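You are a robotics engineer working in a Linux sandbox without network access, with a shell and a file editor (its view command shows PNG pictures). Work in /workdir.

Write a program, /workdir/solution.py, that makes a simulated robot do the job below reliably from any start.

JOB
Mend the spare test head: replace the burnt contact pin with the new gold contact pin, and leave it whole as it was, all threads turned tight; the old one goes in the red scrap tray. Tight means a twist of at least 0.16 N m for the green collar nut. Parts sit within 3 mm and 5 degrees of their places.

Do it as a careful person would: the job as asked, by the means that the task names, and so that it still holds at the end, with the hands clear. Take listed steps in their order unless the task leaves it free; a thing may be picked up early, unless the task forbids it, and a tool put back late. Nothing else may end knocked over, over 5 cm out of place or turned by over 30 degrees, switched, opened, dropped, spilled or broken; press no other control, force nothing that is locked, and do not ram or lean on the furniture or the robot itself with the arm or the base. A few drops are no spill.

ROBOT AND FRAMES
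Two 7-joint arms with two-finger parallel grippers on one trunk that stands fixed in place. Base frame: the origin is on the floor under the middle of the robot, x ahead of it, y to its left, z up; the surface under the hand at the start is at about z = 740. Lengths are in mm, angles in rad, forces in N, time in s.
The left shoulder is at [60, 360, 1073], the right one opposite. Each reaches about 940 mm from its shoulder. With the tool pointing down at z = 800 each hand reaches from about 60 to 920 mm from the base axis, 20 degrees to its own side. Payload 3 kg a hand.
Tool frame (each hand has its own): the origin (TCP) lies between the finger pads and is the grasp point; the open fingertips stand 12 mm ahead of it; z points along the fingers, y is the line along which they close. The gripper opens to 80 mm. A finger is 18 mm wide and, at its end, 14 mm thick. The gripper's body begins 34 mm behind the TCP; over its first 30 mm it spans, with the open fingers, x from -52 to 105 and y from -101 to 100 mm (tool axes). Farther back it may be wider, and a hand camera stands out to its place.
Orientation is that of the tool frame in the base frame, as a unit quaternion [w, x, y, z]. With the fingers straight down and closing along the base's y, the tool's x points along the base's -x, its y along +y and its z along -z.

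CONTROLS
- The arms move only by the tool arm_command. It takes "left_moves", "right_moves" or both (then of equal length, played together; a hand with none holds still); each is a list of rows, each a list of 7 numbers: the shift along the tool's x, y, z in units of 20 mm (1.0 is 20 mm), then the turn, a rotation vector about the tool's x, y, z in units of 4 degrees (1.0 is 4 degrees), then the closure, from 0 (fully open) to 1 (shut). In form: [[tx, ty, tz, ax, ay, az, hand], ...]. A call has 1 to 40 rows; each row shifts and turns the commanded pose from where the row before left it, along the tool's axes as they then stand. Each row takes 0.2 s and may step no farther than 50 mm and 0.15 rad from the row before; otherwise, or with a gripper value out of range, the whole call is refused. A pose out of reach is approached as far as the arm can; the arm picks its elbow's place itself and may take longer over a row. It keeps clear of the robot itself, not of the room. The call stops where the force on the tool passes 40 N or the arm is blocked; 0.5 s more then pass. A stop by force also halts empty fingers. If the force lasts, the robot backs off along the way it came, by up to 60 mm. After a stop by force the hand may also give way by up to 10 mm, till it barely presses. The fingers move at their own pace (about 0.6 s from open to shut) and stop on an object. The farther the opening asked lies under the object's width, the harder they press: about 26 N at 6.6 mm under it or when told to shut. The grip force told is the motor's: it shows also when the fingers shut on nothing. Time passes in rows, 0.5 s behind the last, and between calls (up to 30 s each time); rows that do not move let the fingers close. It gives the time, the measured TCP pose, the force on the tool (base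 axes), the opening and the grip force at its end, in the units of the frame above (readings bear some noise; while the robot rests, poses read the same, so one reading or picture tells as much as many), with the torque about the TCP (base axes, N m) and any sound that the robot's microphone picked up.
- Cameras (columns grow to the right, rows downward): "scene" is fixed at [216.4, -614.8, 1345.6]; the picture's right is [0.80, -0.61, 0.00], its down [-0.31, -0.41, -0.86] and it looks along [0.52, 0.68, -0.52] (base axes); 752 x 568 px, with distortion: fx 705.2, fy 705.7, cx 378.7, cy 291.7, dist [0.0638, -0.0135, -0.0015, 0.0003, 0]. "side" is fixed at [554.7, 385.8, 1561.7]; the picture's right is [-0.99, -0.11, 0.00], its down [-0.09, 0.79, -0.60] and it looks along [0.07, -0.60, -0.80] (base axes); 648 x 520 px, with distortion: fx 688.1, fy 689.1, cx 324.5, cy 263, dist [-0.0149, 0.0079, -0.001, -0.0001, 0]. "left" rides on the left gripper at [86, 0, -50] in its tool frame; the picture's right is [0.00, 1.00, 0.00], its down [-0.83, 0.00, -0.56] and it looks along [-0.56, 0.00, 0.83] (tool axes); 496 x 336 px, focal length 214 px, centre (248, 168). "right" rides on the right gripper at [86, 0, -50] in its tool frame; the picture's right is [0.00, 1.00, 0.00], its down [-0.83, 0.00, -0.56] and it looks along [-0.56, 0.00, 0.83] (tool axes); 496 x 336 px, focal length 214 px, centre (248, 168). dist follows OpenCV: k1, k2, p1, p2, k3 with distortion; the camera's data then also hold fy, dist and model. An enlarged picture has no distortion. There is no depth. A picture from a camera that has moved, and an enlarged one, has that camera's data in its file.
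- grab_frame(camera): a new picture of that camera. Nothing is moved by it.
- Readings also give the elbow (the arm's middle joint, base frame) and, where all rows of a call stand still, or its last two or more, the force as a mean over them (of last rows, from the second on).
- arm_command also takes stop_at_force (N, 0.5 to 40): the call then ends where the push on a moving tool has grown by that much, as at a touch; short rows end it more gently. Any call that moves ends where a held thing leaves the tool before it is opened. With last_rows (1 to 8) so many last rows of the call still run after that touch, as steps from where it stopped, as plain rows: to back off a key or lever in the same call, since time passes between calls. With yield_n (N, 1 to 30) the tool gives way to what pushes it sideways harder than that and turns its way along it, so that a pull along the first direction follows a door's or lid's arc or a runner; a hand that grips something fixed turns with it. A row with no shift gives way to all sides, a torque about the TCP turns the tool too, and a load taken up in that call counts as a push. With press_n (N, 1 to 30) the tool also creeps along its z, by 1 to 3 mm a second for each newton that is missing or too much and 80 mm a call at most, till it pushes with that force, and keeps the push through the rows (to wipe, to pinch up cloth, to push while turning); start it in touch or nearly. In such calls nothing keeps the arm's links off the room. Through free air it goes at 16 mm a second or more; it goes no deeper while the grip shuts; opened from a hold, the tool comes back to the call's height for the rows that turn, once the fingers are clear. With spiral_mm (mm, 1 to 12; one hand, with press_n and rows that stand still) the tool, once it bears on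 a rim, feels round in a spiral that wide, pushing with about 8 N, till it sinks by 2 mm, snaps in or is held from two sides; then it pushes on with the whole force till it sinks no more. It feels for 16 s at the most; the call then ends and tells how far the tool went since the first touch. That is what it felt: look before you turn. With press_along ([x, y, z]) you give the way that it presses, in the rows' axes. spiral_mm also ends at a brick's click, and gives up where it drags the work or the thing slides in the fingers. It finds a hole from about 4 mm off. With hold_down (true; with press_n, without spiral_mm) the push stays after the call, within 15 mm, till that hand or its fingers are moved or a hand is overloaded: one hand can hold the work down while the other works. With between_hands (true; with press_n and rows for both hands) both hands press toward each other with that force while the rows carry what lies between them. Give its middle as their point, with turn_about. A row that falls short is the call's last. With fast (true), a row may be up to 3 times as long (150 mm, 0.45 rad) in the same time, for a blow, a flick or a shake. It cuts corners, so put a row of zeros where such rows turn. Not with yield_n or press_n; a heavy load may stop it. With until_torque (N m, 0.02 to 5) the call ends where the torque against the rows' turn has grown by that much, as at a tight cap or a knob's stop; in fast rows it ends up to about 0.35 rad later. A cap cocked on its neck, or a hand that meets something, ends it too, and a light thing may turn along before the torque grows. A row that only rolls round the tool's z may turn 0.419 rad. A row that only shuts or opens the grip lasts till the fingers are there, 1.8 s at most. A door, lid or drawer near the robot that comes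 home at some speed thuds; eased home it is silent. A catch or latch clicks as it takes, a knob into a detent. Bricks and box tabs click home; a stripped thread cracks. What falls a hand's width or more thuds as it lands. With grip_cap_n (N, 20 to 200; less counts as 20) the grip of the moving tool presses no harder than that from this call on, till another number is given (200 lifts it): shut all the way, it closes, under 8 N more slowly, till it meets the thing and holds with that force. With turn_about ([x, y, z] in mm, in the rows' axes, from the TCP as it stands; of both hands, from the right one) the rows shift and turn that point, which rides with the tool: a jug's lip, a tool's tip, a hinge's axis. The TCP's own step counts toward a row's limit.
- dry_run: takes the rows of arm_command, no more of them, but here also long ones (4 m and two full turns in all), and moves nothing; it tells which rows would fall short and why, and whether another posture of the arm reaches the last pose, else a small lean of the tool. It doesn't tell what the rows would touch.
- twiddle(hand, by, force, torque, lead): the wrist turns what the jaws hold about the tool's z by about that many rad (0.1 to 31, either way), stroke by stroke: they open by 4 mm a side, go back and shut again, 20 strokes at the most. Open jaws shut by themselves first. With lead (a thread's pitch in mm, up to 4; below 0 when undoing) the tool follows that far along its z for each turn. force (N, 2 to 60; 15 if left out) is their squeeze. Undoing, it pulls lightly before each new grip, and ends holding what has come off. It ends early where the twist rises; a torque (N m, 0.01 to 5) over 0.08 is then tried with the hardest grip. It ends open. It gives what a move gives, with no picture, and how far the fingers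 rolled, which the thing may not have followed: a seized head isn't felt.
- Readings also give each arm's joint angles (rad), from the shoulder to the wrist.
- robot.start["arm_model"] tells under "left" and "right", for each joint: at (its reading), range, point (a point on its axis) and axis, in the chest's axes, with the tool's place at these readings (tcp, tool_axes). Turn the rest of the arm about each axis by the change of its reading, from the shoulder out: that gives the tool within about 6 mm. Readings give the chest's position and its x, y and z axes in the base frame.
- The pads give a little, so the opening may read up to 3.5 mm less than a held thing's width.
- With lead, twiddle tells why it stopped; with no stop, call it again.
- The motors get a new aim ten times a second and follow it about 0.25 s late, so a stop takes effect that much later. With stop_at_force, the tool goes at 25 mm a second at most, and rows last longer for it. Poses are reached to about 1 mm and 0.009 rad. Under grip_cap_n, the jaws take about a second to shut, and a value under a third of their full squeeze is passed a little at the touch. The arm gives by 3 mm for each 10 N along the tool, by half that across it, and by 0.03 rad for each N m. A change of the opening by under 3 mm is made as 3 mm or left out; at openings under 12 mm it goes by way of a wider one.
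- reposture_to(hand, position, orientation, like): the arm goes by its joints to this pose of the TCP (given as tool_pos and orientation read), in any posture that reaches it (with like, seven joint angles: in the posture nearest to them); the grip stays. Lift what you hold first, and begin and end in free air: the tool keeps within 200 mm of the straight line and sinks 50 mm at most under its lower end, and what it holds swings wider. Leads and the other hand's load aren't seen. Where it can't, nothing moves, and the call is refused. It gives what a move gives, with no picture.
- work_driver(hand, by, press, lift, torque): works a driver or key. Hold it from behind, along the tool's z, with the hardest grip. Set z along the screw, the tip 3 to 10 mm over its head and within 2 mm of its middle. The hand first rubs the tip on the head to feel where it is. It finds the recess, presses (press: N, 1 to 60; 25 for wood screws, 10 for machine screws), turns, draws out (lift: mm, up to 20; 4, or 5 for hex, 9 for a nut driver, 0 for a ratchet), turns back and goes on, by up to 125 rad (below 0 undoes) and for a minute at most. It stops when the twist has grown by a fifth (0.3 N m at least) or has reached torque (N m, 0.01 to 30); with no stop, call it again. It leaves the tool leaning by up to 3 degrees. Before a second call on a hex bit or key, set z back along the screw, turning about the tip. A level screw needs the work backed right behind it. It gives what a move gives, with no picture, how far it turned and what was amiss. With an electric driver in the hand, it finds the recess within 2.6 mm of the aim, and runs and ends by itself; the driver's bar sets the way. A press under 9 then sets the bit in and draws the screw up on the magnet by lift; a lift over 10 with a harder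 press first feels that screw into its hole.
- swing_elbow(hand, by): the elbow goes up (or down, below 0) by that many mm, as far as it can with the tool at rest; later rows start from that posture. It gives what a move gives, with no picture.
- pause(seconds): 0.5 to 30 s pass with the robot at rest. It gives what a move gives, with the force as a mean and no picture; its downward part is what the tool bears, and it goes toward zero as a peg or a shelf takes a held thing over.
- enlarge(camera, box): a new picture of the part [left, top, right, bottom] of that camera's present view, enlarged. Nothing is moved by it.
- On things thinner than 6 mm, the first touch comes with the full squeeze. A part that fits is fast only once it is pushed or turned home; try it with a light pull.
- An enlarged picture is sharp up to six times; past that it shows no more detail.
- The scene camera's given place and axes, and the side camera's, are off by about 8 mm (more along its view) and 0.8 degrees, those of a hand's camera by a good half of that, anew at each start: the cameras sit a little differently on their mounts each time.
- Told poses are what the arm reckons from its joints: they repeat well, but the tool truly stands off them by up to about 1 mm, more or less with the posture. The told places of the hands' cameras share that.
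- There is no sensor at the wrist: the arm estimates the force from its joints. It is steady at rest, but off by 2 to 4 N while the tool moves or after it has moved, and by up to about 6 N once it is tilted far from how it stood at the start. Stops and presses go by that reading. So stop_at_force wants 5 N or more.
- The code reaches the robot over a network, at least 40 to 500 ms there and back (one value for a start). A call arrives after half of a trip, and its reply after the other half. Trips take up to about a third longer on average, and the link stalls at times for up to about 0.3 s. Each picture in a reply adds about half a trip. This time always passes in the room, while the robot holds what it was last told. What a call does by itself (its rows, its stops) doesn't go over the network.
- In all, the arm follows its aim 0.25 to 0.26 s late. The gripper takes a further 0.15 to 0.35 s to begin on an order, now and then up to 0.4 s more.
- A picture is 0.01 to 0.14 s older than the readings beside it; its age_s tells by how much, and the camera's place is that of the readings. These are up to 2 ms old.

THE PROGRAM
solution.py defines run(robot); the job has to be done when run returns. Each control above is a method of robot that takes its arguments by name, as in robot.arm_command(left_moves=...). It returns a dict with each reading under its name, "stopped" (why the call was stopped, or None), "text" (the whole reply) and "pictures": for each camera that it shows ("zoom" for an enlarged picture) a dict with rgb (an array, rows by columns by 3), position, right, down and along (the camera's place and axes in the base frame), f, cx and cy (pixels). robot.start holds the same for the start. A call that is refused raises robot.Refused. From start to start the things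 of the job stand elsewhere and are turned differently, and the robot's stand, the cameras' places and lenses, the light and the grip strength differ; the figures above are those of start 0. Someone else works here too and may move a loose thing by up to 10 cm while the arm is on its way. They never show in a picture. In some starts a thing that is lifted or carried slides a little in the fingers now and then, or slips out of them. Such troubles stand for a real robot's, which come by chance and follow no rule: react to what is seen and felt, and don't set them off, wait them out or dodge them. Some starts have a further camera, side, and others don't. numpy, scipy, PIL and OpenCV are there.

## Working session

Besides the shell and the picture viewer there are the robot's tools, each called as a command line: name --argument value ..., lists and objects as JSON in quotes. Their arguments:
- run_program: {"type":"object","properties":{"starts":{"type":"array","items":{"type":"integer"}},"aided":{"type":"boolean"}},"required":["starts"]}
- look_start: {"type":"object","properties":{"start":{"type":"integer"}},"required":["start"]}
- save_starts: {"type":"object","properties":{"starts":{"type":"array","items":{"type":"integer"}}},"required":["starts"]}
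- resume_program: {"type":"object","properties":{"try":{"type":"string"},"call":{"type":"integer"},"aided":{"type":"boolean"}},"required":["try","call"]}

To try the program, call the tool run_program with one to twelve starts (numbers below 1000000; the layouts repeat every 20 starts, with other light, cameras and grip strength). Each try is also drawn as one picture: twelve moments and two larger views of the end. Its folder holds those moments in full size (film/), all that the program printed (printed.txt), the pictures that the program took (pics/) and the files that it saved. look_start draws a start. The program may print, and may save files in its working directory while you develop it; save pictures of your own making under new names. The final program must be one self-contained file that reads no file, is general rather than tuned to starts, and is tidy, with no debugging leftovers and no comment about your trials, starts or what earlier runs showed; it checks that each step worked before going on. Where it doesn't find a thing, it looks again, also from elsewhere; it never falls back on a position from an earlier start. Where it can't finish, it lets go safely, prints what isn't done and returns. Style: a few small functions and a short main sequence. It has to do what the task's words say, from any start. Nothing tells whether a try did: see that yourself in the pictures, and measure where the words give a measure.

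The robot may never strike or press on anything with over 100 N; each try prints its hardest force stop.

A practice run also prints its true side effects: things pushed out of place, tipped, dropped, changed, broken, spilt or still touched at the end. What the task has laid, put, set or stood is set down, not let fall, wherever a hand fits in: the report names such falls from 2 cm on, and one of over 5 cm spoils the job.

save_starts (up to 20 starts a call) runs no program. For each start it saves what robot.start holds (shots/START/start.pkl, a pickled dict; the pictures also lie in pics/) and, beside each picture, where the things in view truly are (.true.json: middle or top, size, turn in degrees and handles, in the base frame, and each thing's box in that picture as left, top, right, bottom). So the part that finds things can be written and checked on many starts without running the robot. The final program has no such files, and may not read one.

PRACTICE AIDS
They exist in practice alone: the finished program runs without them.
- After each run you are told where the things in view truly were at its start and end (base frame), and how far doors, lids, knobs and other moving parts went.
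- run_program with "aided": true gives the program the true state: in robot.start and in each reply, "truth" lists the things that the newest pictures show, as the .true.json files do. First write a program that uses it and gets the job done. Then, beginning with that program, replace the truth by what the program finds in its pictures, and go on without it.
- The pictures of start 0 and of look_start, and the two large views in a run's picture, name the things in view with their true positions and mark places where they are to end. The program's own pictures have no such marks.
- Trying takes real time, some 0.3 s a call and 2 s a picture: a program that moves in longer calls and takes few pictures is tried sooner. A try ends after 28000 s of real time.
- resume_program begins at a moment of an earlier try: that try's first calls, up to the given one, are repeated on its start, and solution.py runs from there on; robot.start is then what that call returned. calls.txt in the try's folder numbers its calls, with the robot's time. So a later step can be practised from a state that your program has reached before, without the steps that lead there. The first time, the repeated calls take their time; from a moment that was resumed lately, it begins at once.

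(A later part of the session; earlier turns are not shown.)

View /tmp/m0.png

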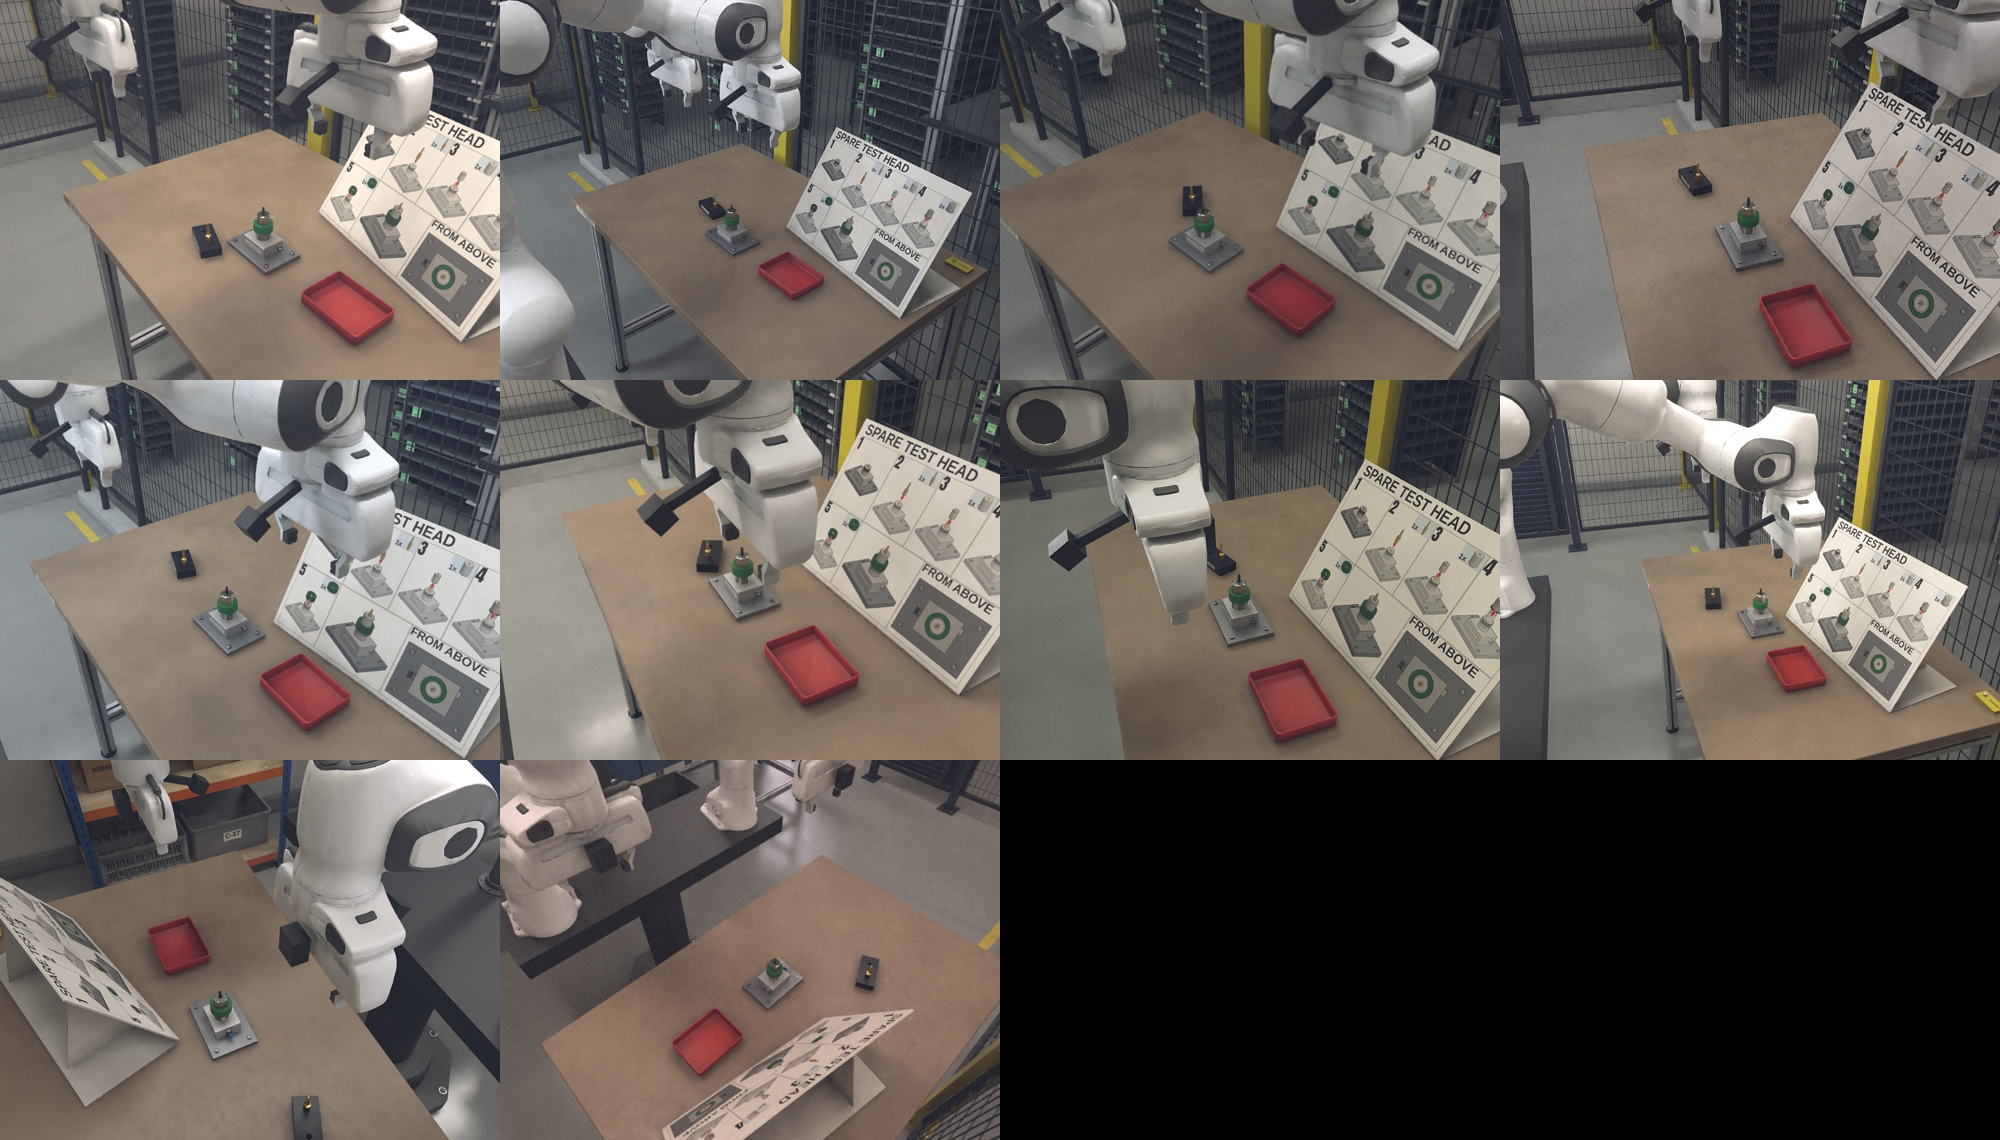

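View /tmp/m1.png

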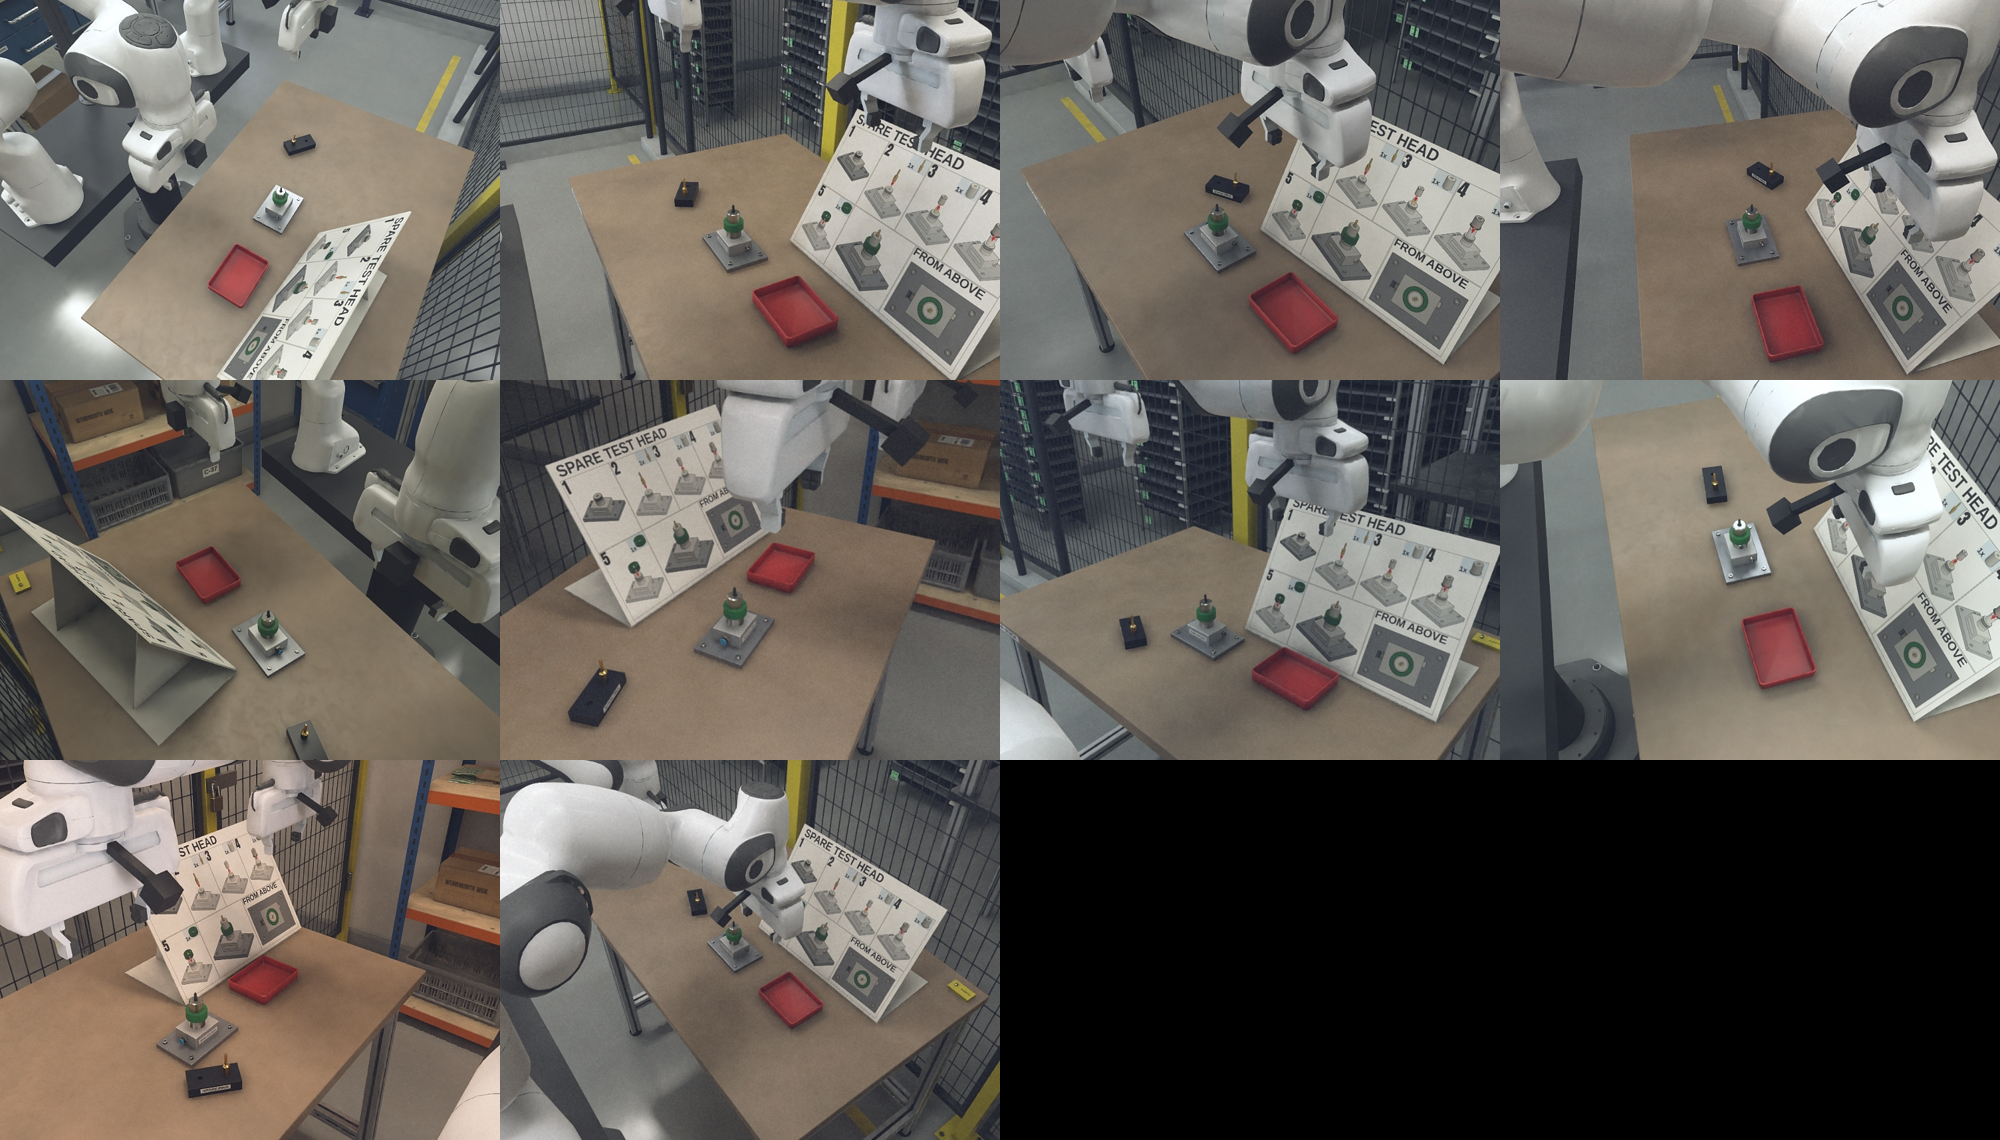

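```bash
cd /workdir; cat > solution.py <<'EOF'
import numpy as np
from PIL import Image
def run(robot):
    def z(cam, box, name):
        r = robot.enlarge(camera=cam, box=box)
        p = r['pictures']['zoom']
        print(name, {k:(v if k!='rgb' else v.shape) for k,v in p.items()})
        Image.fromarray(p['rgb']).save(name+'.png')
    z('scene',[340,280,470,420],'head_scene')
    z('scene',[270,310,360,400],'block_scene')
    z('side',[180,330,340,510],'head_side')
    z('right',[130,150,390,336],'leaf_r')
    z('right',[130,230,260,336],'leaf_r1')
    z('right',[250,230,380,336],'leaf_r2')
    z('right',[250,160,380,260],'leaf_r3')
    z('right',[150,150,280,240],'leaf_r4')
    z('scene',[570,180,752,340],'leaf_s')
    print(robot.start.keys())
EOF
```

```text
(no output)
```

run_program --starts '[0]' --aided true

```text
start 0: the program ran to its end; ended at 6 s after 9 calls; force stops 0; side effects: none; picture: runs/002_start0/film.png
truly, at the start (base frame, mm): gold contact pin middle [613.0, 59.0, 775.0], turned -109.0 degrees; steel nose sleeve middle [700.0, -10.0, 817.0], turned -90.0 degrees; green collar nut middle [700.0, -10.0, 803.0], turned -90.0 degrees; burnt contact pin middle [700.0, -10.0, 817.0], turned -90.0 degrees; red scrap tray top [710.0, -230.0, 744.0], turned -90.0 degrees; red scrap tray middle [710.0, -230.0, 752.0], turned -90.0 degrees; spare pin block middle [620.0, 80.0, 750.0], turned -109.0 degrees; leaflet middle [940.0, -203.0, 873.0], turned -102.0 degrees
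truly, at the end (base frame, mm): gold contact pin middle [613.0, 59.0, 775.0], turned -109.0 degrees; steel nose sleeve middle [700.0, -10.0, 817.0], turned -90.0 degrees; green collar nut middle [700.0, -10.0, 803.0], turned -90.0 degrees; burnt contact pin middle [700.0, -10.0, 817.0], turned -90.0 degrees; red scrap tray top [710.0, -230.0, 744.0], turned -90.0 degrees; red scrap tray middle [710.0, -230.0, 752.0], turned -90.0 degrees; spare pin block middle [620.0, 80.0, 750.0], turned -109.0 degrees; leaflet middle [940.0, -203.0, 873.0], turned -102.0 degrees
ht': array([ 0.7952, -0.6063,  0.    ]), 'down': array([-0.3136, -0.4113, -0.8558]), 'along': array([ 0.5189,  0.6806, -0.5173]), 'f': 4451.6, 'cx': 777.6, 'cy': -115.7, 'age_s': 0.12, 'rgb': (567, 752, 3)}
head_side {'position': array([ 554.7,  385.8, 1561.7]), 'right': array([-0.994 , -0.1096,  0.    ]), 'down': array([-0.0876,  0.794 , -0.6015]), 'along': array([ 0.0659, -0.5979, -0.7989]), 'f': 1980.2, 'cx': 510.0, 'cy': -192.7, 'age_s': 0.112, 'rgb': (520, 648, 3)}
leaf_r {'position': array([ 567.3, -239.6, 1137.6]), 'right': array([1.6e-03, 1.0e+00, 9.0e-04]), 'down': array([ 0.8282, -0.0018,  0.5604]), 'along': array([ 5.604e-01, -1.000e-04, -8.282e-01]), 'f': 386.9, 'cx': 226.3, 'cy': 32.5, 'age_s': 0.134, 'rgb': (336, 496, 3)}
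leaf_r1 {'position': array([ 567.3, -239.6, 1137.6]), 'right': array([1.6e-03, 1.0e+00, 9.0e-04]), 'down': array([ 0.8282, -0.0018,  0.5604]), 'along': array([ 5.604e-01, -1.000e-04, -8.282e-01]), 'f': 678.9, 'cx': 416.0, 'cy': -196.5, 'age_s': 0.106, 'rgb': (336, 496, 3)}
leaf_r2 {'position': array([ 567.3, -239.6, 1137.6]), 'right': array([1.6e-03, 1.0e+00, 9.0e-04]), 'down': array([ 0.8283, -0.0018,  0.5603]), 'along': array([ 5.603e-01, -1.000e-04, -8.283e-01]), 'f': 678.9, 'cx': 35.6, 'cy': -196.5, 'age_s': 0.107, 'rgb': (336, 496, 3)}
leaf_r3 {'position': array([ 567.3, -239.6, 1137.6]), 'right': array([1.6e-03, 1.0e+00, 9.0e-04]), 'down': array([ 0.8283, -0.0018,  0.5603]), 'along': array([ 5.603e-01, -1.000e-04, -8.283e-01]), 'f': 719.6, 'cx': 22.9, 'cy': 26.9, 'age_s': 0.109, 'rgb': (336, 496, 3)}
leaf_r4 {'position': array([ 567.3, -239.6, 1137.6]), 'right': array([1.6e-03, 1.0e+00, 9.0e-04]), 'down': array([ 0.8283, -0.0019,  0.5603]), 'along': array([ 5.603e-01, -1.000e-04, -8.283e-01]), 'f': 799.6, 'cx': 371.2, 'cy': 67.2, 'age_s': 0.128, 'rgb': (336, 496, 3)}
leaf_s {'position': array([ 216.4, -614.8, 1345.6]), 'right': array([ 0.7952, -0.6063,  0.    ]), 'down': array([-0.3136, -0.4113, -0.8558]), 'along': array([ 0.5189,  0.6806, -0.5173]), 'f': 2517.8, 'cx': -618.7, 'cy': 395.3, 'age_s': 0.109, 'rgb': (567, 752, 3)}
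dict_keys(['stopped', 'text', 'time_s', 'left_tool_pos', 'left_orientation', 'left_wrist_force', 'left_moment', 'left_width', 'left_finger_force', 'left_joint angles', 'left_elbow', 'right_tool_pos', 'right_orientation', 'right_wrist_force', 'right_moment', 'right_width', 'right_finger_force', 'right_joint angles', 'right_elbow', 'chest position', 'chest axes', 'truth', 'pictures', 'arm_model'])
```

```bash
cd /workdir/runs/002_start0; ls -R . | head -60; cat calls.txt; python3 -c "
from PIL import Image
W=Image.new('RGB',(1504,1134))
for i,n in enumerate(['head_scene','block_scene','head_side','leaf_s']): W.paste(Image.open(n+'.png'),((i%2)*752,(i//2)*567))
W.save('/tmp/a.png')
W=Image.new('RGB',(992,672))
for i,n in enumerate(['leaf_r2','leaf_r1','leaf_r3','leaf_r4']): W.paste(Image.open(n+'.png').rotate(180),((i%2)*496,(i//2)*336))
W.resize((1488,1008)).save('/tmp/b.png')
"
```

```text
.:
block_scene.png
calls.txt
film
film.png
head_scene.png
head_side.png
leaf_r.png
leaf_r1.png
leaf_r2.png
leaf_r3.png
leaf_r4.png
leaf_s.png
pics
printed.txt
solution.py

./film:
00_0s.png
01_0s.png
02_0s.png
03_5s.png
04_5s.png
05_5s.png
06_5s.png
07_5s.png
08_5s.png
09_6s.png
10_6s.png
11_6s.png

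./pics:
000_left.json
000_left.png
000_right.json
000_right.png
000_scene.json
000_scene.png
000_side.json
000_side.png
001_zoom.json
001_zoom.png
002_zoom.json
002_zoom.png
003_zoom.json
003_zoom.png
004_zoom.json
004_zoom.png
005_zoom.json
005_zoom.png
006_zoom.json
006_zoom.png
007_zoom.json
007_zoom.png
008_zoom.json
008_zoom.png
010_zoom.json
010_zoom.png
1 0.2 s enlarge
2 1.1 s enlarge
3 1.9 s enlarge
4 2.7 s enlarge
5 3.3 s enlarge
6 4.0 s enlarge
7 4.7 s enlarge
8 5.4 s enlarge
9 6.1 s enlarge
```

View /tmp/a.png

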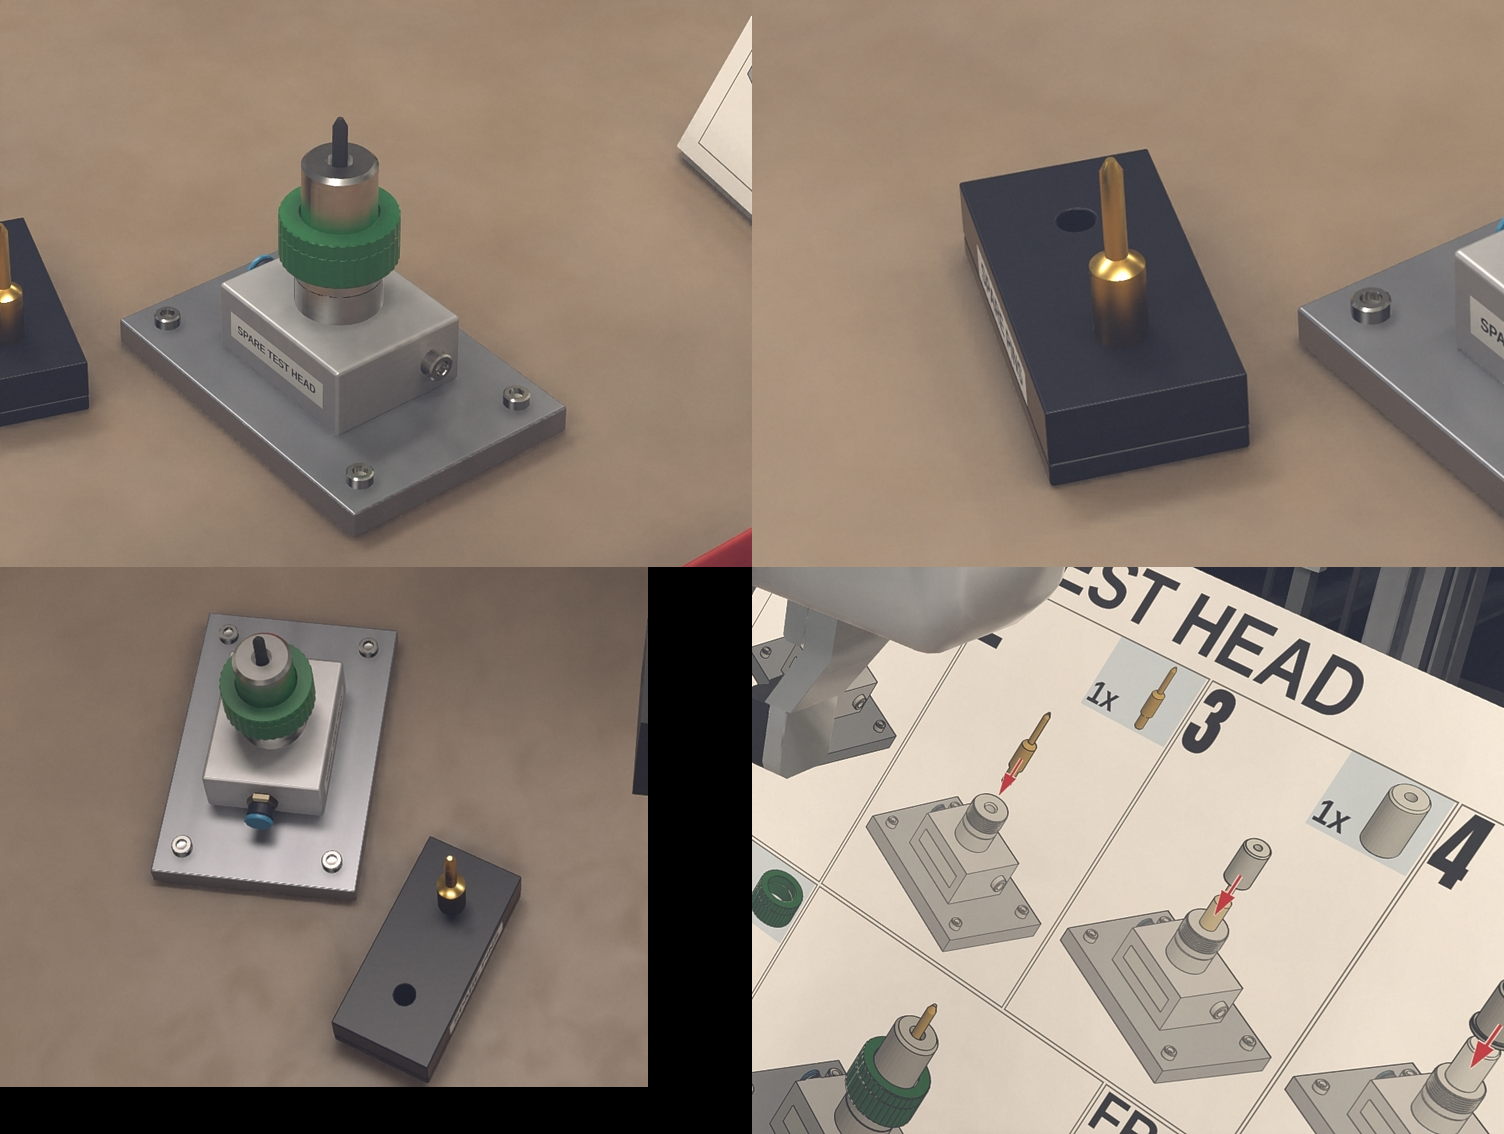

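View /tmp/b.png

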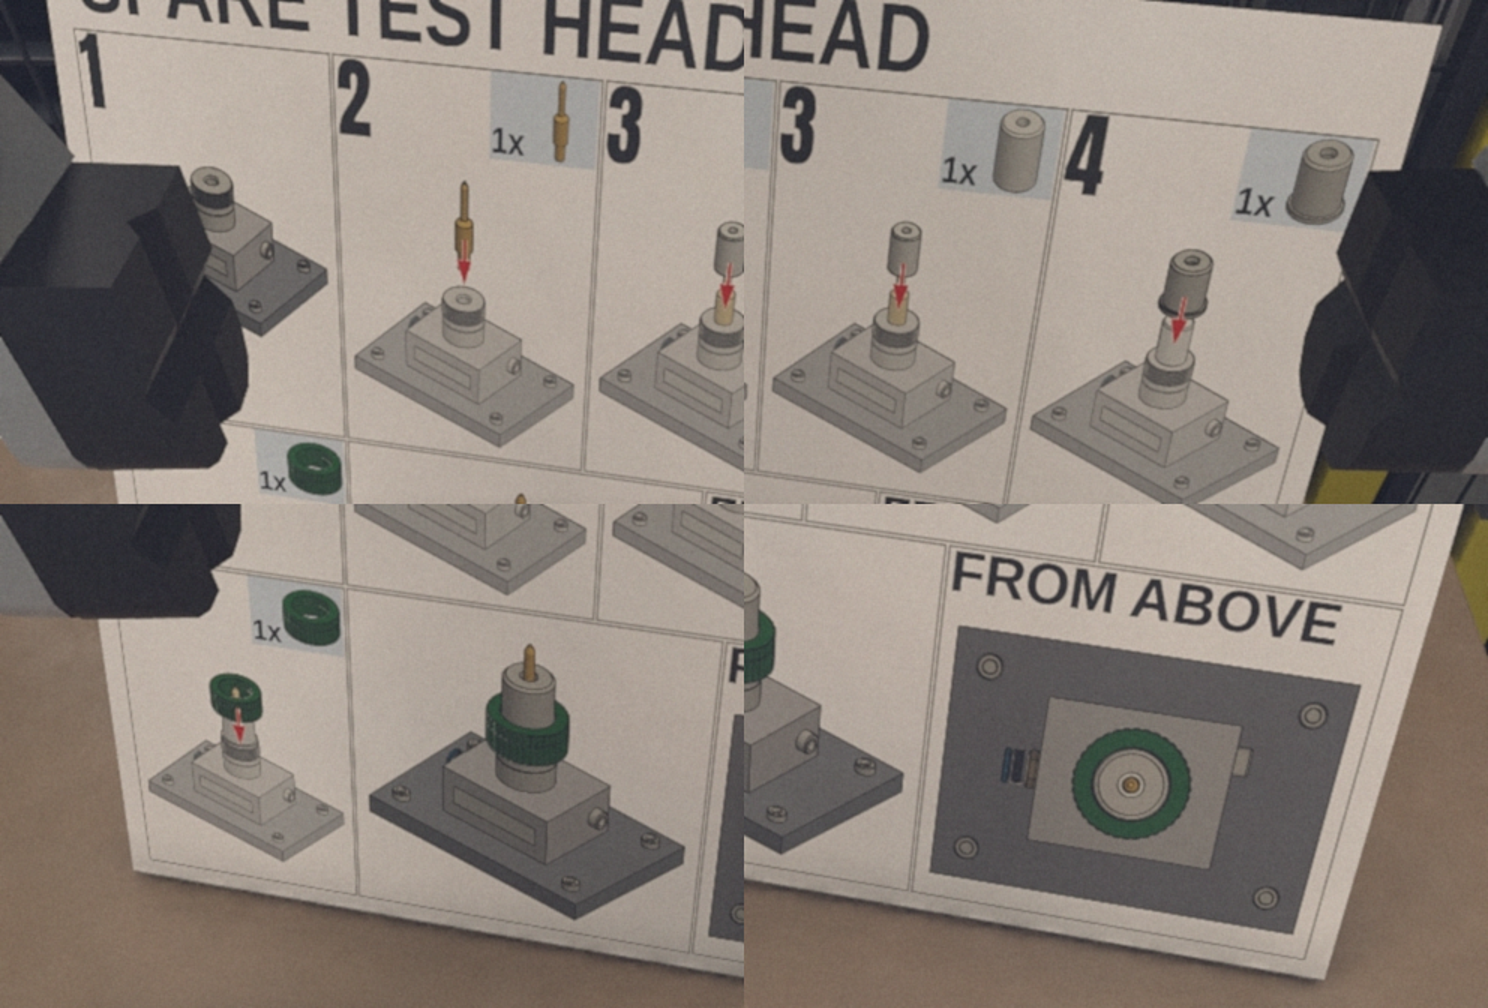

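```bash
mkdir -p /workdir/dev; cd /workdir; cat > dev/lib0.py <<'EOF'
import numpy as np, time
from PIL import Image
from scipy.spatial.transform import Rotation as Rot
DOWN = np.diag([-1.,1,-1])
def Rz(a): return Rot.from_euler('z',a).as_matrix()
def Ry(a): return Rot.from_euler('y',a).as_matrix()
class Arm:
    def __init__(s, robot, side):
        s.robot, s.side, s.last, s.grip = robot, side, robot.start, 0.0
        s.grip = 1 - min(80, robot.start[side+'_width'])/80
        if robot.start[side+'_finger_force']>5: s.grip=1.0
    def get(s,k): return np.array(s.last[s.side+'_'+k],float)
    @property
    def p(s): return s.get('tool_pos')
    @property
    def R(s):
        w,x,y,z = s.get('orientation'); return Rot.from_quat([x,y,z,w]).as_matrix()
    def rows(s,p,R=None,step=40,turn=0.14,grip=None,p0=None,R0=None):
        p0 = s.p if p0 is None else p0; R0 = s.R if R0 is None else R0
        R = R0 if R is None else R
        rv = Rot.from_matrix(R0.T@R).as_rotvec(); d=np.array(p)-p0
        n = max(1,int(np.ceil(max(np.linalg.norm(d)/step, np.linalg.norm(rv)/turn))))
        g = s.grip if grip is None else grip
        return [[*((R0@Rot.from_rotvec(rv*i/n).as_matrix()).T@d/n/20), *(np.degrees(rv)/n/4), g] for i in range(n)]
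    def cmd(s,rows,tag='',**kw):
        rows=[[float(v) for v in r] for r in rows]
        t=time.time()
        s.last = s.robot.arm_command(**{s.side+'_moves':rows},**kw); s.grip=rows[-1][6]
        s.show(tag+' (%d rows, %.1fs real)'%(len(rows),time.time()-t)); return s.last
    def show(s,tag):
        l=s.last
        print(tag,'t',l['time_s'],'p',s.p,'q',s.get('orientation'),'F',s.get('wrist_force'),'M',s.get('moment'),'w',s.get('width'),'gf',s.get('finger_force'),'stop',l['stopped'],'pics',list(l.get('pictures',{})))
    def move(s,p,R=None,step=40,grip=None,tag='move',**kw):
        return s.cmd(s.rows(p,R,step,grip=grip),tag+str(np.round(p,1)),**kw)
    def jaw(s,w,**kw): return s.cmd([[0,0,0,0,0,0,1-w/80]],'jaw%.1f'%w,**kw)
    def zoom(s,name,box=None,cam=None):
        cam=cam or s.side
        r = s.robot.enlarge(camera=cam,box=box) if box else s.robot.grab_frame(camera=cam)
        p=r['pictures']['zoom' if box else cam]; Image.fromarray(p['rgb']).save(name+'.png'); return r
    def zoom_at(s,name,P,half,cam):
        c=s.robot.start['pictures'].get(cam) if cam in('scene','side') else None
        if c is None:
            pos=s.p+s.R@[86,0,-50]; c=dict(position=pos,right=s.R@[0,1,0],down=s.R@[-.829,0,-.559],along=s.R@[-.559,0,.829],f=214.2,cx=248,cy=168)
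        d=np.array(P)-c['position']; z=d@c['along']
        u=c['cx']+c['f']*(d@c['right'])/z; v=c['cy']+c['f']*(d@c['down'])/z; h=half*c['f']/z
        H,W=(336,496) if cam in('left','right') else c['rgb'].shape[:2]
        return s.zoom(name,[int(max(0,u-h*W/H)),int(max(0,v-h)),int(min(W,u+h*W/H)),int(min(H,v+h))],cam)
def truth(r,name):
    for t in r['truth']:
        if t['name']==name and 'centre' in t: return t
EOF
cat > dev/e1.py <<'EOF'
def run(robot):
    print(robot.start['truth'])
    a=Arm(robot,'right')
    c=np.array(truth(robot.start,'green collar nut')['centre'])
    H=np.array([c[0],c[1],0])
    a.move(H+[0,-100,1000],DOWN)
    print(a.last['text'])
    a.move(H+[0,0,900],DOWN)
    a.move(H+[0,0,900],DOWN)
    a.zoom('v900')
    a.zoom_at('z900',H+[0,0,810],45,'right')
    a.move(H+[0,0,850],DOWN,grip=1-56/80)
    a.zoom_at('z850',H+[0,0,815],40,'right')
    a.move(H+[0,0,822],DOWN)
    a.move(H+[0,0,808],DOWN,step=1,stop_at_force=5)
    print(a.last['text'])
    a.move(a.p+[0,0,2],DOWN)
    a.zoom_at('s815',H+[0,0,820],70,'scene')
    a.zoom('v815')
    a.last=robot.twiddle(hand='right',by=-12,force=25,torque=1.0,lead=-1.5); a.show('tw'); print(a.last['text'])
    a.zoom_at('s_tw',H+[0,0,820],70,'scene')
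    r=a.zoom('v_tw'); print(r['truth'])
EOF
cat dev/lib0.py dev/e1.py > solution.py
```

```text
(no output)
```

run_program --starts '[0]' --aided true

```text
start 0: the program ran to its end; ended at 71 s after 15 calls; force stops 0; side effects: none; picture: runs/003_start0/film.png
truly, at the start (base frame, mm): gold contact pin middle [613.0, 59.0, 775.0], turned -109.0 degrees; steel nose sleeve middle [700.0, -10.0, 817.0], turned -90.0 degrees; green collar nut middle [700.0, -10.0, 803.0], turned -90.0 degrees; burnt contact pin middle [700.0, -10.0, 817.0], turned -90.0 degrees; red scrap tray top [710.0, -230.0, 744.0], turned -90.0 degrees; red scrap tray middle [710.0, -230.0, 752.0], turned -90.0 degrees; spare pin block middle [620.0, 80.0, 750.0], turned -109.0 degrees; leaflet middle [940.0, -203.0, 873.0], turned -102.0 degrees
truly, at the end (base frame, mm): gold contact pin middle [613.0, 59.0, 775.0], turned -109.0 degrees; steel nose sleeve middle [700.0, -10.0, 817.0], turned -90.0 degrees; green collar nut middle [700.0, -10.0, 806.0], turned -122.0 degrees; burnt contact pin middle [700.0, -10.0, 817.0], turned -90.0 degrees; red scrap tray top [710.0, -230.0, 744.0], turned -90.0 degrees; spare pin block middle [620.0, 80.0, 750.0], turned -109.0 degrees; red scrap tray middle [710.0, -230.0, 752.0], turned -90.0 degrees; leaflet middle [940.0, -203.0, 873.0], turned -102.0 degrees
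 [-0.1, 0.3, 1072.8]
chest axes: [[1.0, 0.0, 0.0], [0.0, 1.0, 0.0], [0.0, 0.0, 1.0]]
stopped in row 14 (right hand): the force on the tool changed by as much as was asked; the commanded pose now lies on the row's line, as far along as the tool got
move[701.1 -10.1 813.7] (1 rows, 1.5s real) t 14.7 p [700.1 -10.2 813.4] q [0.004 0.001 1.    0.001] F [ 0.   0.4 -1.7] M [-0.07  0.12 -0.14] w 55.9 gf 0.0 stop None pics []
tw t 69.0 p [699.3 -10.6 816.3] q [-0.007  0.961 -0.277  0.006] F [-0.8  0.3 -1. ] M [-0.03  0.05 -0.17] w 60.4 gf 0.1 stop None pics []
time_s: 69.0
left_tool_pos: [495.9, 164.5, 1089.5]
left_orientation: [0.001, 0.0, 1.0, 0.0]
left_wrist_force: [0.9, -0.6, -0.8]
left_mean force: [0.9, -0.72, -0.79]
left_moment: [0.14, 0.05, 0.01]
left_width: 80.1
left_finger_force: 0.2
left_joint angles: [0.3, -0.225, 0.115, 2.271, 0.028, 1.093, 0.4]
left_elbow: [66.0, 347.9, 1398.9]
right_tool_pos: [699.3, -10.6, 816.3]
right_orientation: [-0.007, 0.961, -0.277, 0.006]
right_wrist_force: [-0.8, 0.3, -1.0]
right_mean force: [-0.89, 0.38, -0.95]
right_moment: [-0.03, 0.05, -0.17]
right_width: 60.4
right_finger_force: 0.1
right_joint angles: [0.145, 0.939, 0.466, 1.408, -0.482, 0.888, -1.833]
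right_elbow: [350.0, -280.0, 1200.0]
chest position: [-0.1, 0.3, 1072.8]
chest axes: [[1.0, 0.0, 0.0], [0.0, 1.0, 0.0], [0.0, 0.0, 1.0]]
fingers rolled: -12.008
strokes: 5
[{'name': 'gold contact pin', 'centre': [613.0, 59.0, 775.0], 'size': [12.0, 12.0, 59.0], 'yaw': -109.0, 'tilt': 0, 'foot_top_z': [746.0, 805.0]}, {'name': 'steel nose sleeve', 'centre': [700.0, -10.0, 817.0], 'size': [29.0, 29.0, 29.0], 'yaw': -90.0, 'tilt': 0, 'foot_top_z': [802.0, 831.0]}, {'name': 'green collar nut', 'centre': [700.0, -10.0, 806.0], 'size': [40.0, 40.0, 17.0], 'yaw': -122.0, 'tilt': 0, 'foot_top_z': [797.0, 814.0]}, {'name': 'burnt contact pin', 'centre': [700.0, -10.0, 817.0], 'size': [12.0, 12.0, 59.0], 'yaw': -90.0, 'tilt': 0, 'foot_top_z': [788.0, 847.0]}, {'name': 'red scrap tray', 'top': [710.0, -230.0, 744.0], 'size': [120.0, 90.0], 'yaw': -90.0}, {'name': 'spare pin block', 'centre': [620.0, 80.0, 750.0], 'size': [90.0, 44.0, 20.0], 'yaw': -109.0, 'tilt': 0, 'foot_top_z': [740.0, 760.0]}, {'name': 'red scrap tray', 'centre': [710.0, -230.0, 752.0], 'size': [130.0, 100.0, 24.0], 'yaw': -90.0, 'tilt': 0, 'foot_top_z': [740.0, 764.0]}, {'name': 'leaflet', 'centre': [940.0, -203.0, 873.0], 'size': [420.0, 193.0, 265.0], 'yaw': -102.0, 'tilt': 0, 'foot_top_z': [740.0, 1005.0]}]
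```

```bash
cd /workdir/runs/003_start0; grep -E "^(move|tw|jaw)" printed.txt | cut -c1-220; cat > /workdir/dev/mont.py <<'EOF'
import sys
from PIL import Image, ImageDraw
# usage: mont.py out cols w files...
out,cols,w=sys.argv[1],int(sys.argv[2]),int(sys.argv[3]); fs=sys.argv[4:]
ims=[Image.open(f).convert('RGB') for f in fs]
ims=[im.resize((w,int(im.height*w/im.width)),Image.LANCZOS) for im in ims]
h=max(im.height for im in ims)
W=Image.new('RGB',(cols*w,h*((len(ims)+cols-1)//cols)))
for i,(im,f) in enumerate(zip(ims,fs)):
    ImageDraw.Draw(im).text((3,3),f[-40:],fill=(255,255,0))
    W.paste(im,((i%cols)*w,(i//cols)*h))
W.save(out)
EOF
python3 /workdir/dev/mont.py /tmp/a.png 3 600 v900.png z900.png z850.png v815.png s815.png s_tw.png
```

```text
move[ 700. -110. 1000.] (5 rows, 1.0s real) t 1.7 p [ 700.6 -109.7 1000. ] q [-0.001  0.002  1.    -0.001] F [-0.3 -0.6 -1.4] M [-0.01  0.03 -0.04] w 80.1 gf 0.1 stop None pics []
move[700. -10. 900.] (4 rows, 1.1s real) t 3.4 p [699.5 -10.6 901.4] q [ 0.    -0.002  1.     0.002] F [-0.8  0.5 -0.9] M [-0.04 -0.14 -0.06] w 80.1 gf 0.1 stop None pics []
move[700. -10. 900.] (1 rows, 0.6s real) t 4.5 p [699.7  -9.1 899. ] q [ 0.    -0.003  1.     0.003] F [-0.9  0.5 -1.5] M [-0.14 -0.12 -0.06] w 80.1 gf 0.1 stop None pics []
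move[700. -10. 850.] (2 rows, 1.5s real) t 7.1 p [700.1 -10.4 850.5] q [ 0.001  0.001  1.    -0.002] F [-0.7  1.5 -0.8] M [-0.2   0.1  -0.05] w 55.9 gf 0.1 stop None pics []
move[700. -10. 822.] (1 rows, 0.8s real) t 9.1 p [699.7 -10.5 821.2] q [ 0.001  0.001  1.    -0.002] F [-0.1  0.3 -1.4] M [-0.03  0.09 -0.03] w 55.9 gf 0.0 stop None pics []
move[700. -10. 808.] (14 rows, 2.3s real) t 13.5 p [701.1 -10.1 811.7] q [-0.003  0.001  1.     0.   ] F [-0.7  0.6 -1.5] M [-0.15  0.05 -0.05] w 55.9 gf 0.1 stop stopped in row 14 (right hand): the force on the tool cha
move[701.1 -10.1 813.7] (1 rows, 1.5s real) t 14.7 p [700.1 -10.2 813.4] q [0.004 0.001 1.    0.001] F [ 0.   0.4 -1.7] M [-0.07  0.12 -0.14] w 55.9 gf 0.0 stop None pics []
tw t 69.0 p [699.3 -10.6 816.3] q [-0.007  0.961 -0.277  0.006] F [-0.8  0.3 -1. ] M [-0.03  0.05 -0.17] w 60.4 gf 0.1 stop None pics []
```

View /tmp/a.png

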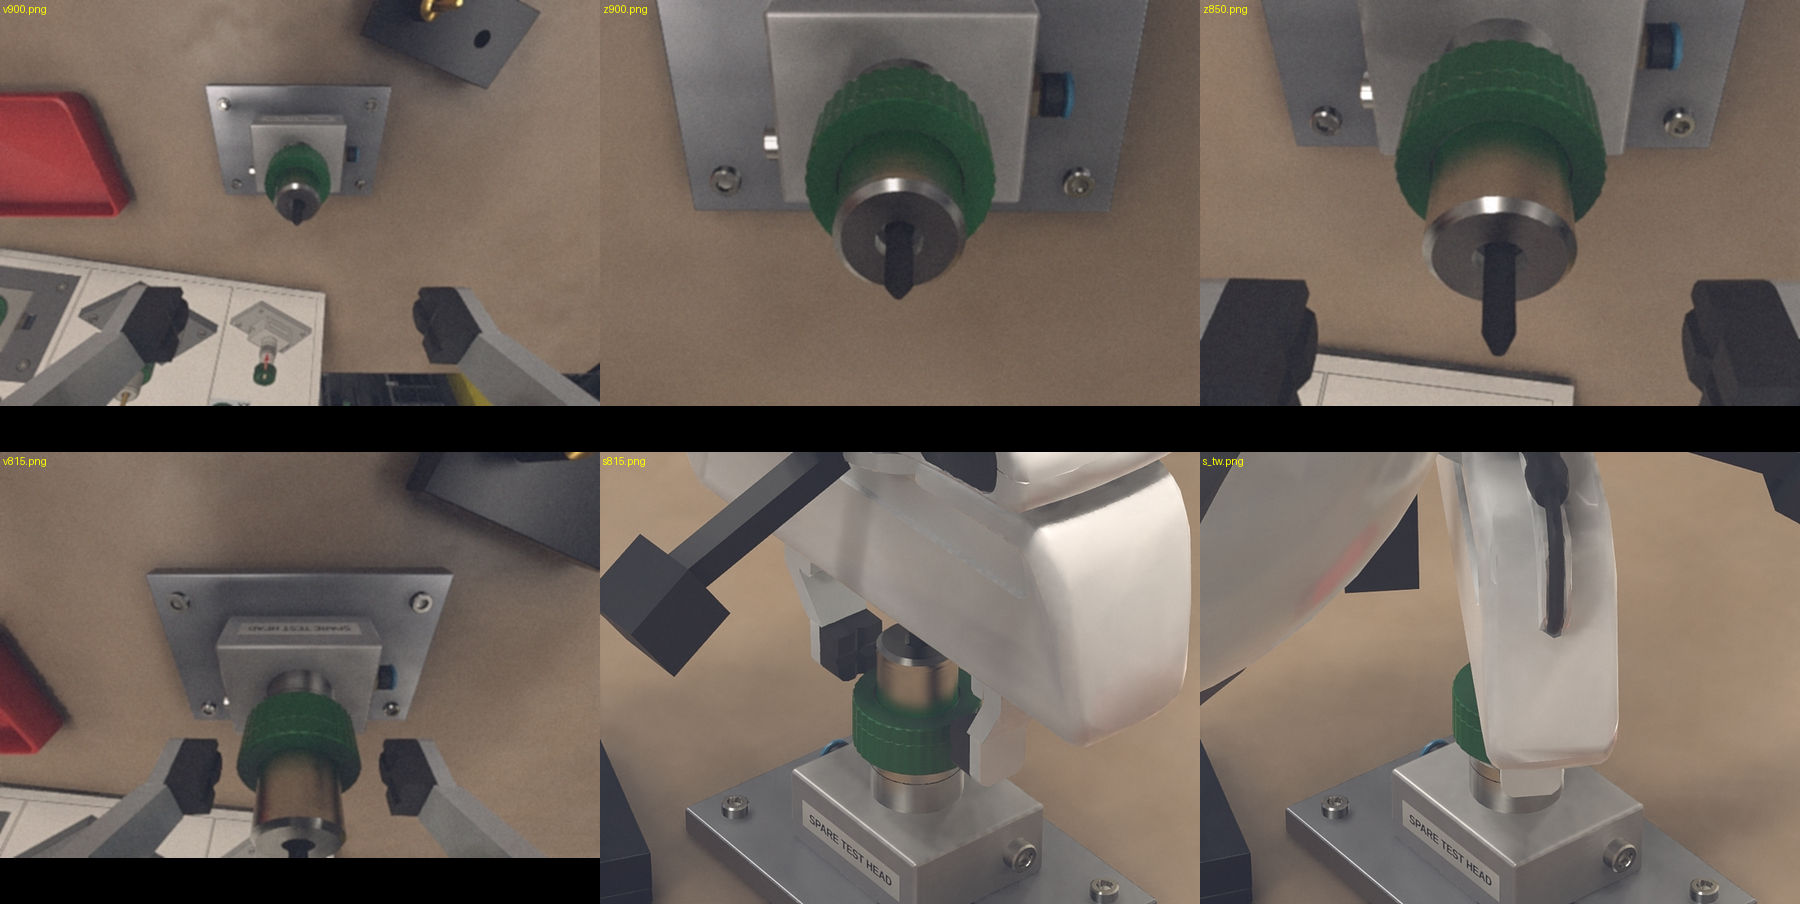

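```bash
cd /workdir; cat > dev/e2.py <<'EOF'
def run(robot):
    a=Arm(robot,'right')
    H=np.array([700,-10,0.])
    a.last=robot.twiddle(hand='right',by=-25,force=25,torque=1.0,lead=-1.5); a.show('tw'); print(a.last['text'].split('chest axes')[1])
    r=a.zoom('v_tw'); print(truth(r,'green collar nut'))
    a.zoom_at('s_tw',H+[0,0,820],70,'scene')
EOF
cat dev/lib0.py dev/e2.py > solution.py; cat runs/003_start0/calls.txt
```

```text
1 1.7 s arm_command
2 3.4 s arm_command
3 4.5 s arm_command
4 4.8 s grab_frame
5 5.6 s enlarge
6 7.1 s arm_command
7 7.5 s enlarge
8 9.1 s arm_command
9 13.5 s arm_command
10 14.7 s arm_command
11 15.0 s enlarge
12 15.9 s grab_frame
13 69.0 s twiddle
14 69.4 s enlarge
15 70.2 s grab_frame
```

resume_program --try "003_start0" --call 15 --aided true

```text
start 0: the program crashed; ended at 106 s after 2 calls; force stops 0; side effects: probe collar is still touched; picture: runs/004_start0/film.png
truly, at the start (base frame, mm): gold contact pin middle [613.0, 59.0, 775.0], turned -109.0 degrees; steel nose sleeve middle [700.0, -10.0, 817.0], turned -90.0 degrees; green collar nut middle [700.0, -10.0, 803.0], turned -90.0 degrees; burnt contact pin middle [700.0, -10.0, 817.0], turned -90.0 degrees; red scrap tray top [710.0, -230.0, 744.0], turned -90.0 degrees; red scrap tray middle [710.0, -230.0, 752.0], turned -90.0 degrees; spare pin block middle [620.0, 80.0, 750.0], turned -109.0 degrees; leaflet middle [940.0, -203.0, 873.0], turned -102.0 degrees
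truly, at the end (base frame, mm): gold contact pin middle [613.0, 59.0, 775.0], turned -109.0 degrees; steel nose sleeve middle [700.0, -10.0, 817.0], turned -90.0 degrees; green collar nut middle [700.0, -10.0, 812.0], turned -32.0 degrees; burnt contact pin middle [700.0, -10.0, 817.0], turned -90.0 degrees; red scrap tray top [710.0, -230.0, 744.0], turned -90.0 degrees; spare pin block middle [620.0, 80.0, 750.0], turned -109.0 degrees; red scrap tray middle [710.0, -230.0, 752.0], turned -90.0 degrees; leaflet middle [940.0, -203.0, 873.0], turned -102.0 degrees
tw t 105.0 p [699.5 -10.9 823.2] q [-0.011  0.874  0.485  0.009] F [ 0.5  0.9 -2.8] M [-0.12  0.1  -0.06] w 39.3 gf 25.6 stop it has come off its thread and is still held pics []
: [[1.0, 0.0, 0.0], [0.0, 1.0, 0.0], [0.0, 0.0, 1.0]]
fingers rolled: -7.854
strokes: 4
stopped: it has come off its thread and is still held
{'name': 'green collar nut', 'centre': [700.0, -10.0, 812.0], 'size': [40.0, 40.0, 17.0], 'yaw': -32.0, 'tilt': 1, 'foot_top_z': [803.0, 821.0]}
Traceback (most recent call last):
  File "solution.py", line 56, in run
    a.zoom_at('s_tw',H+[0,0,820],70,'scene')
    ~~~~~~~~~^^^^^^^^^^^^^^^^^^^^^^^^^^^^^^^
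  File "solution.py", line 46, in zoom_at
    H,W=(336,496) if cam in('left','right') else c['rgb'].shape[:2]
                                                 ~^^^^^^^
KeyError: 'rgb'
```

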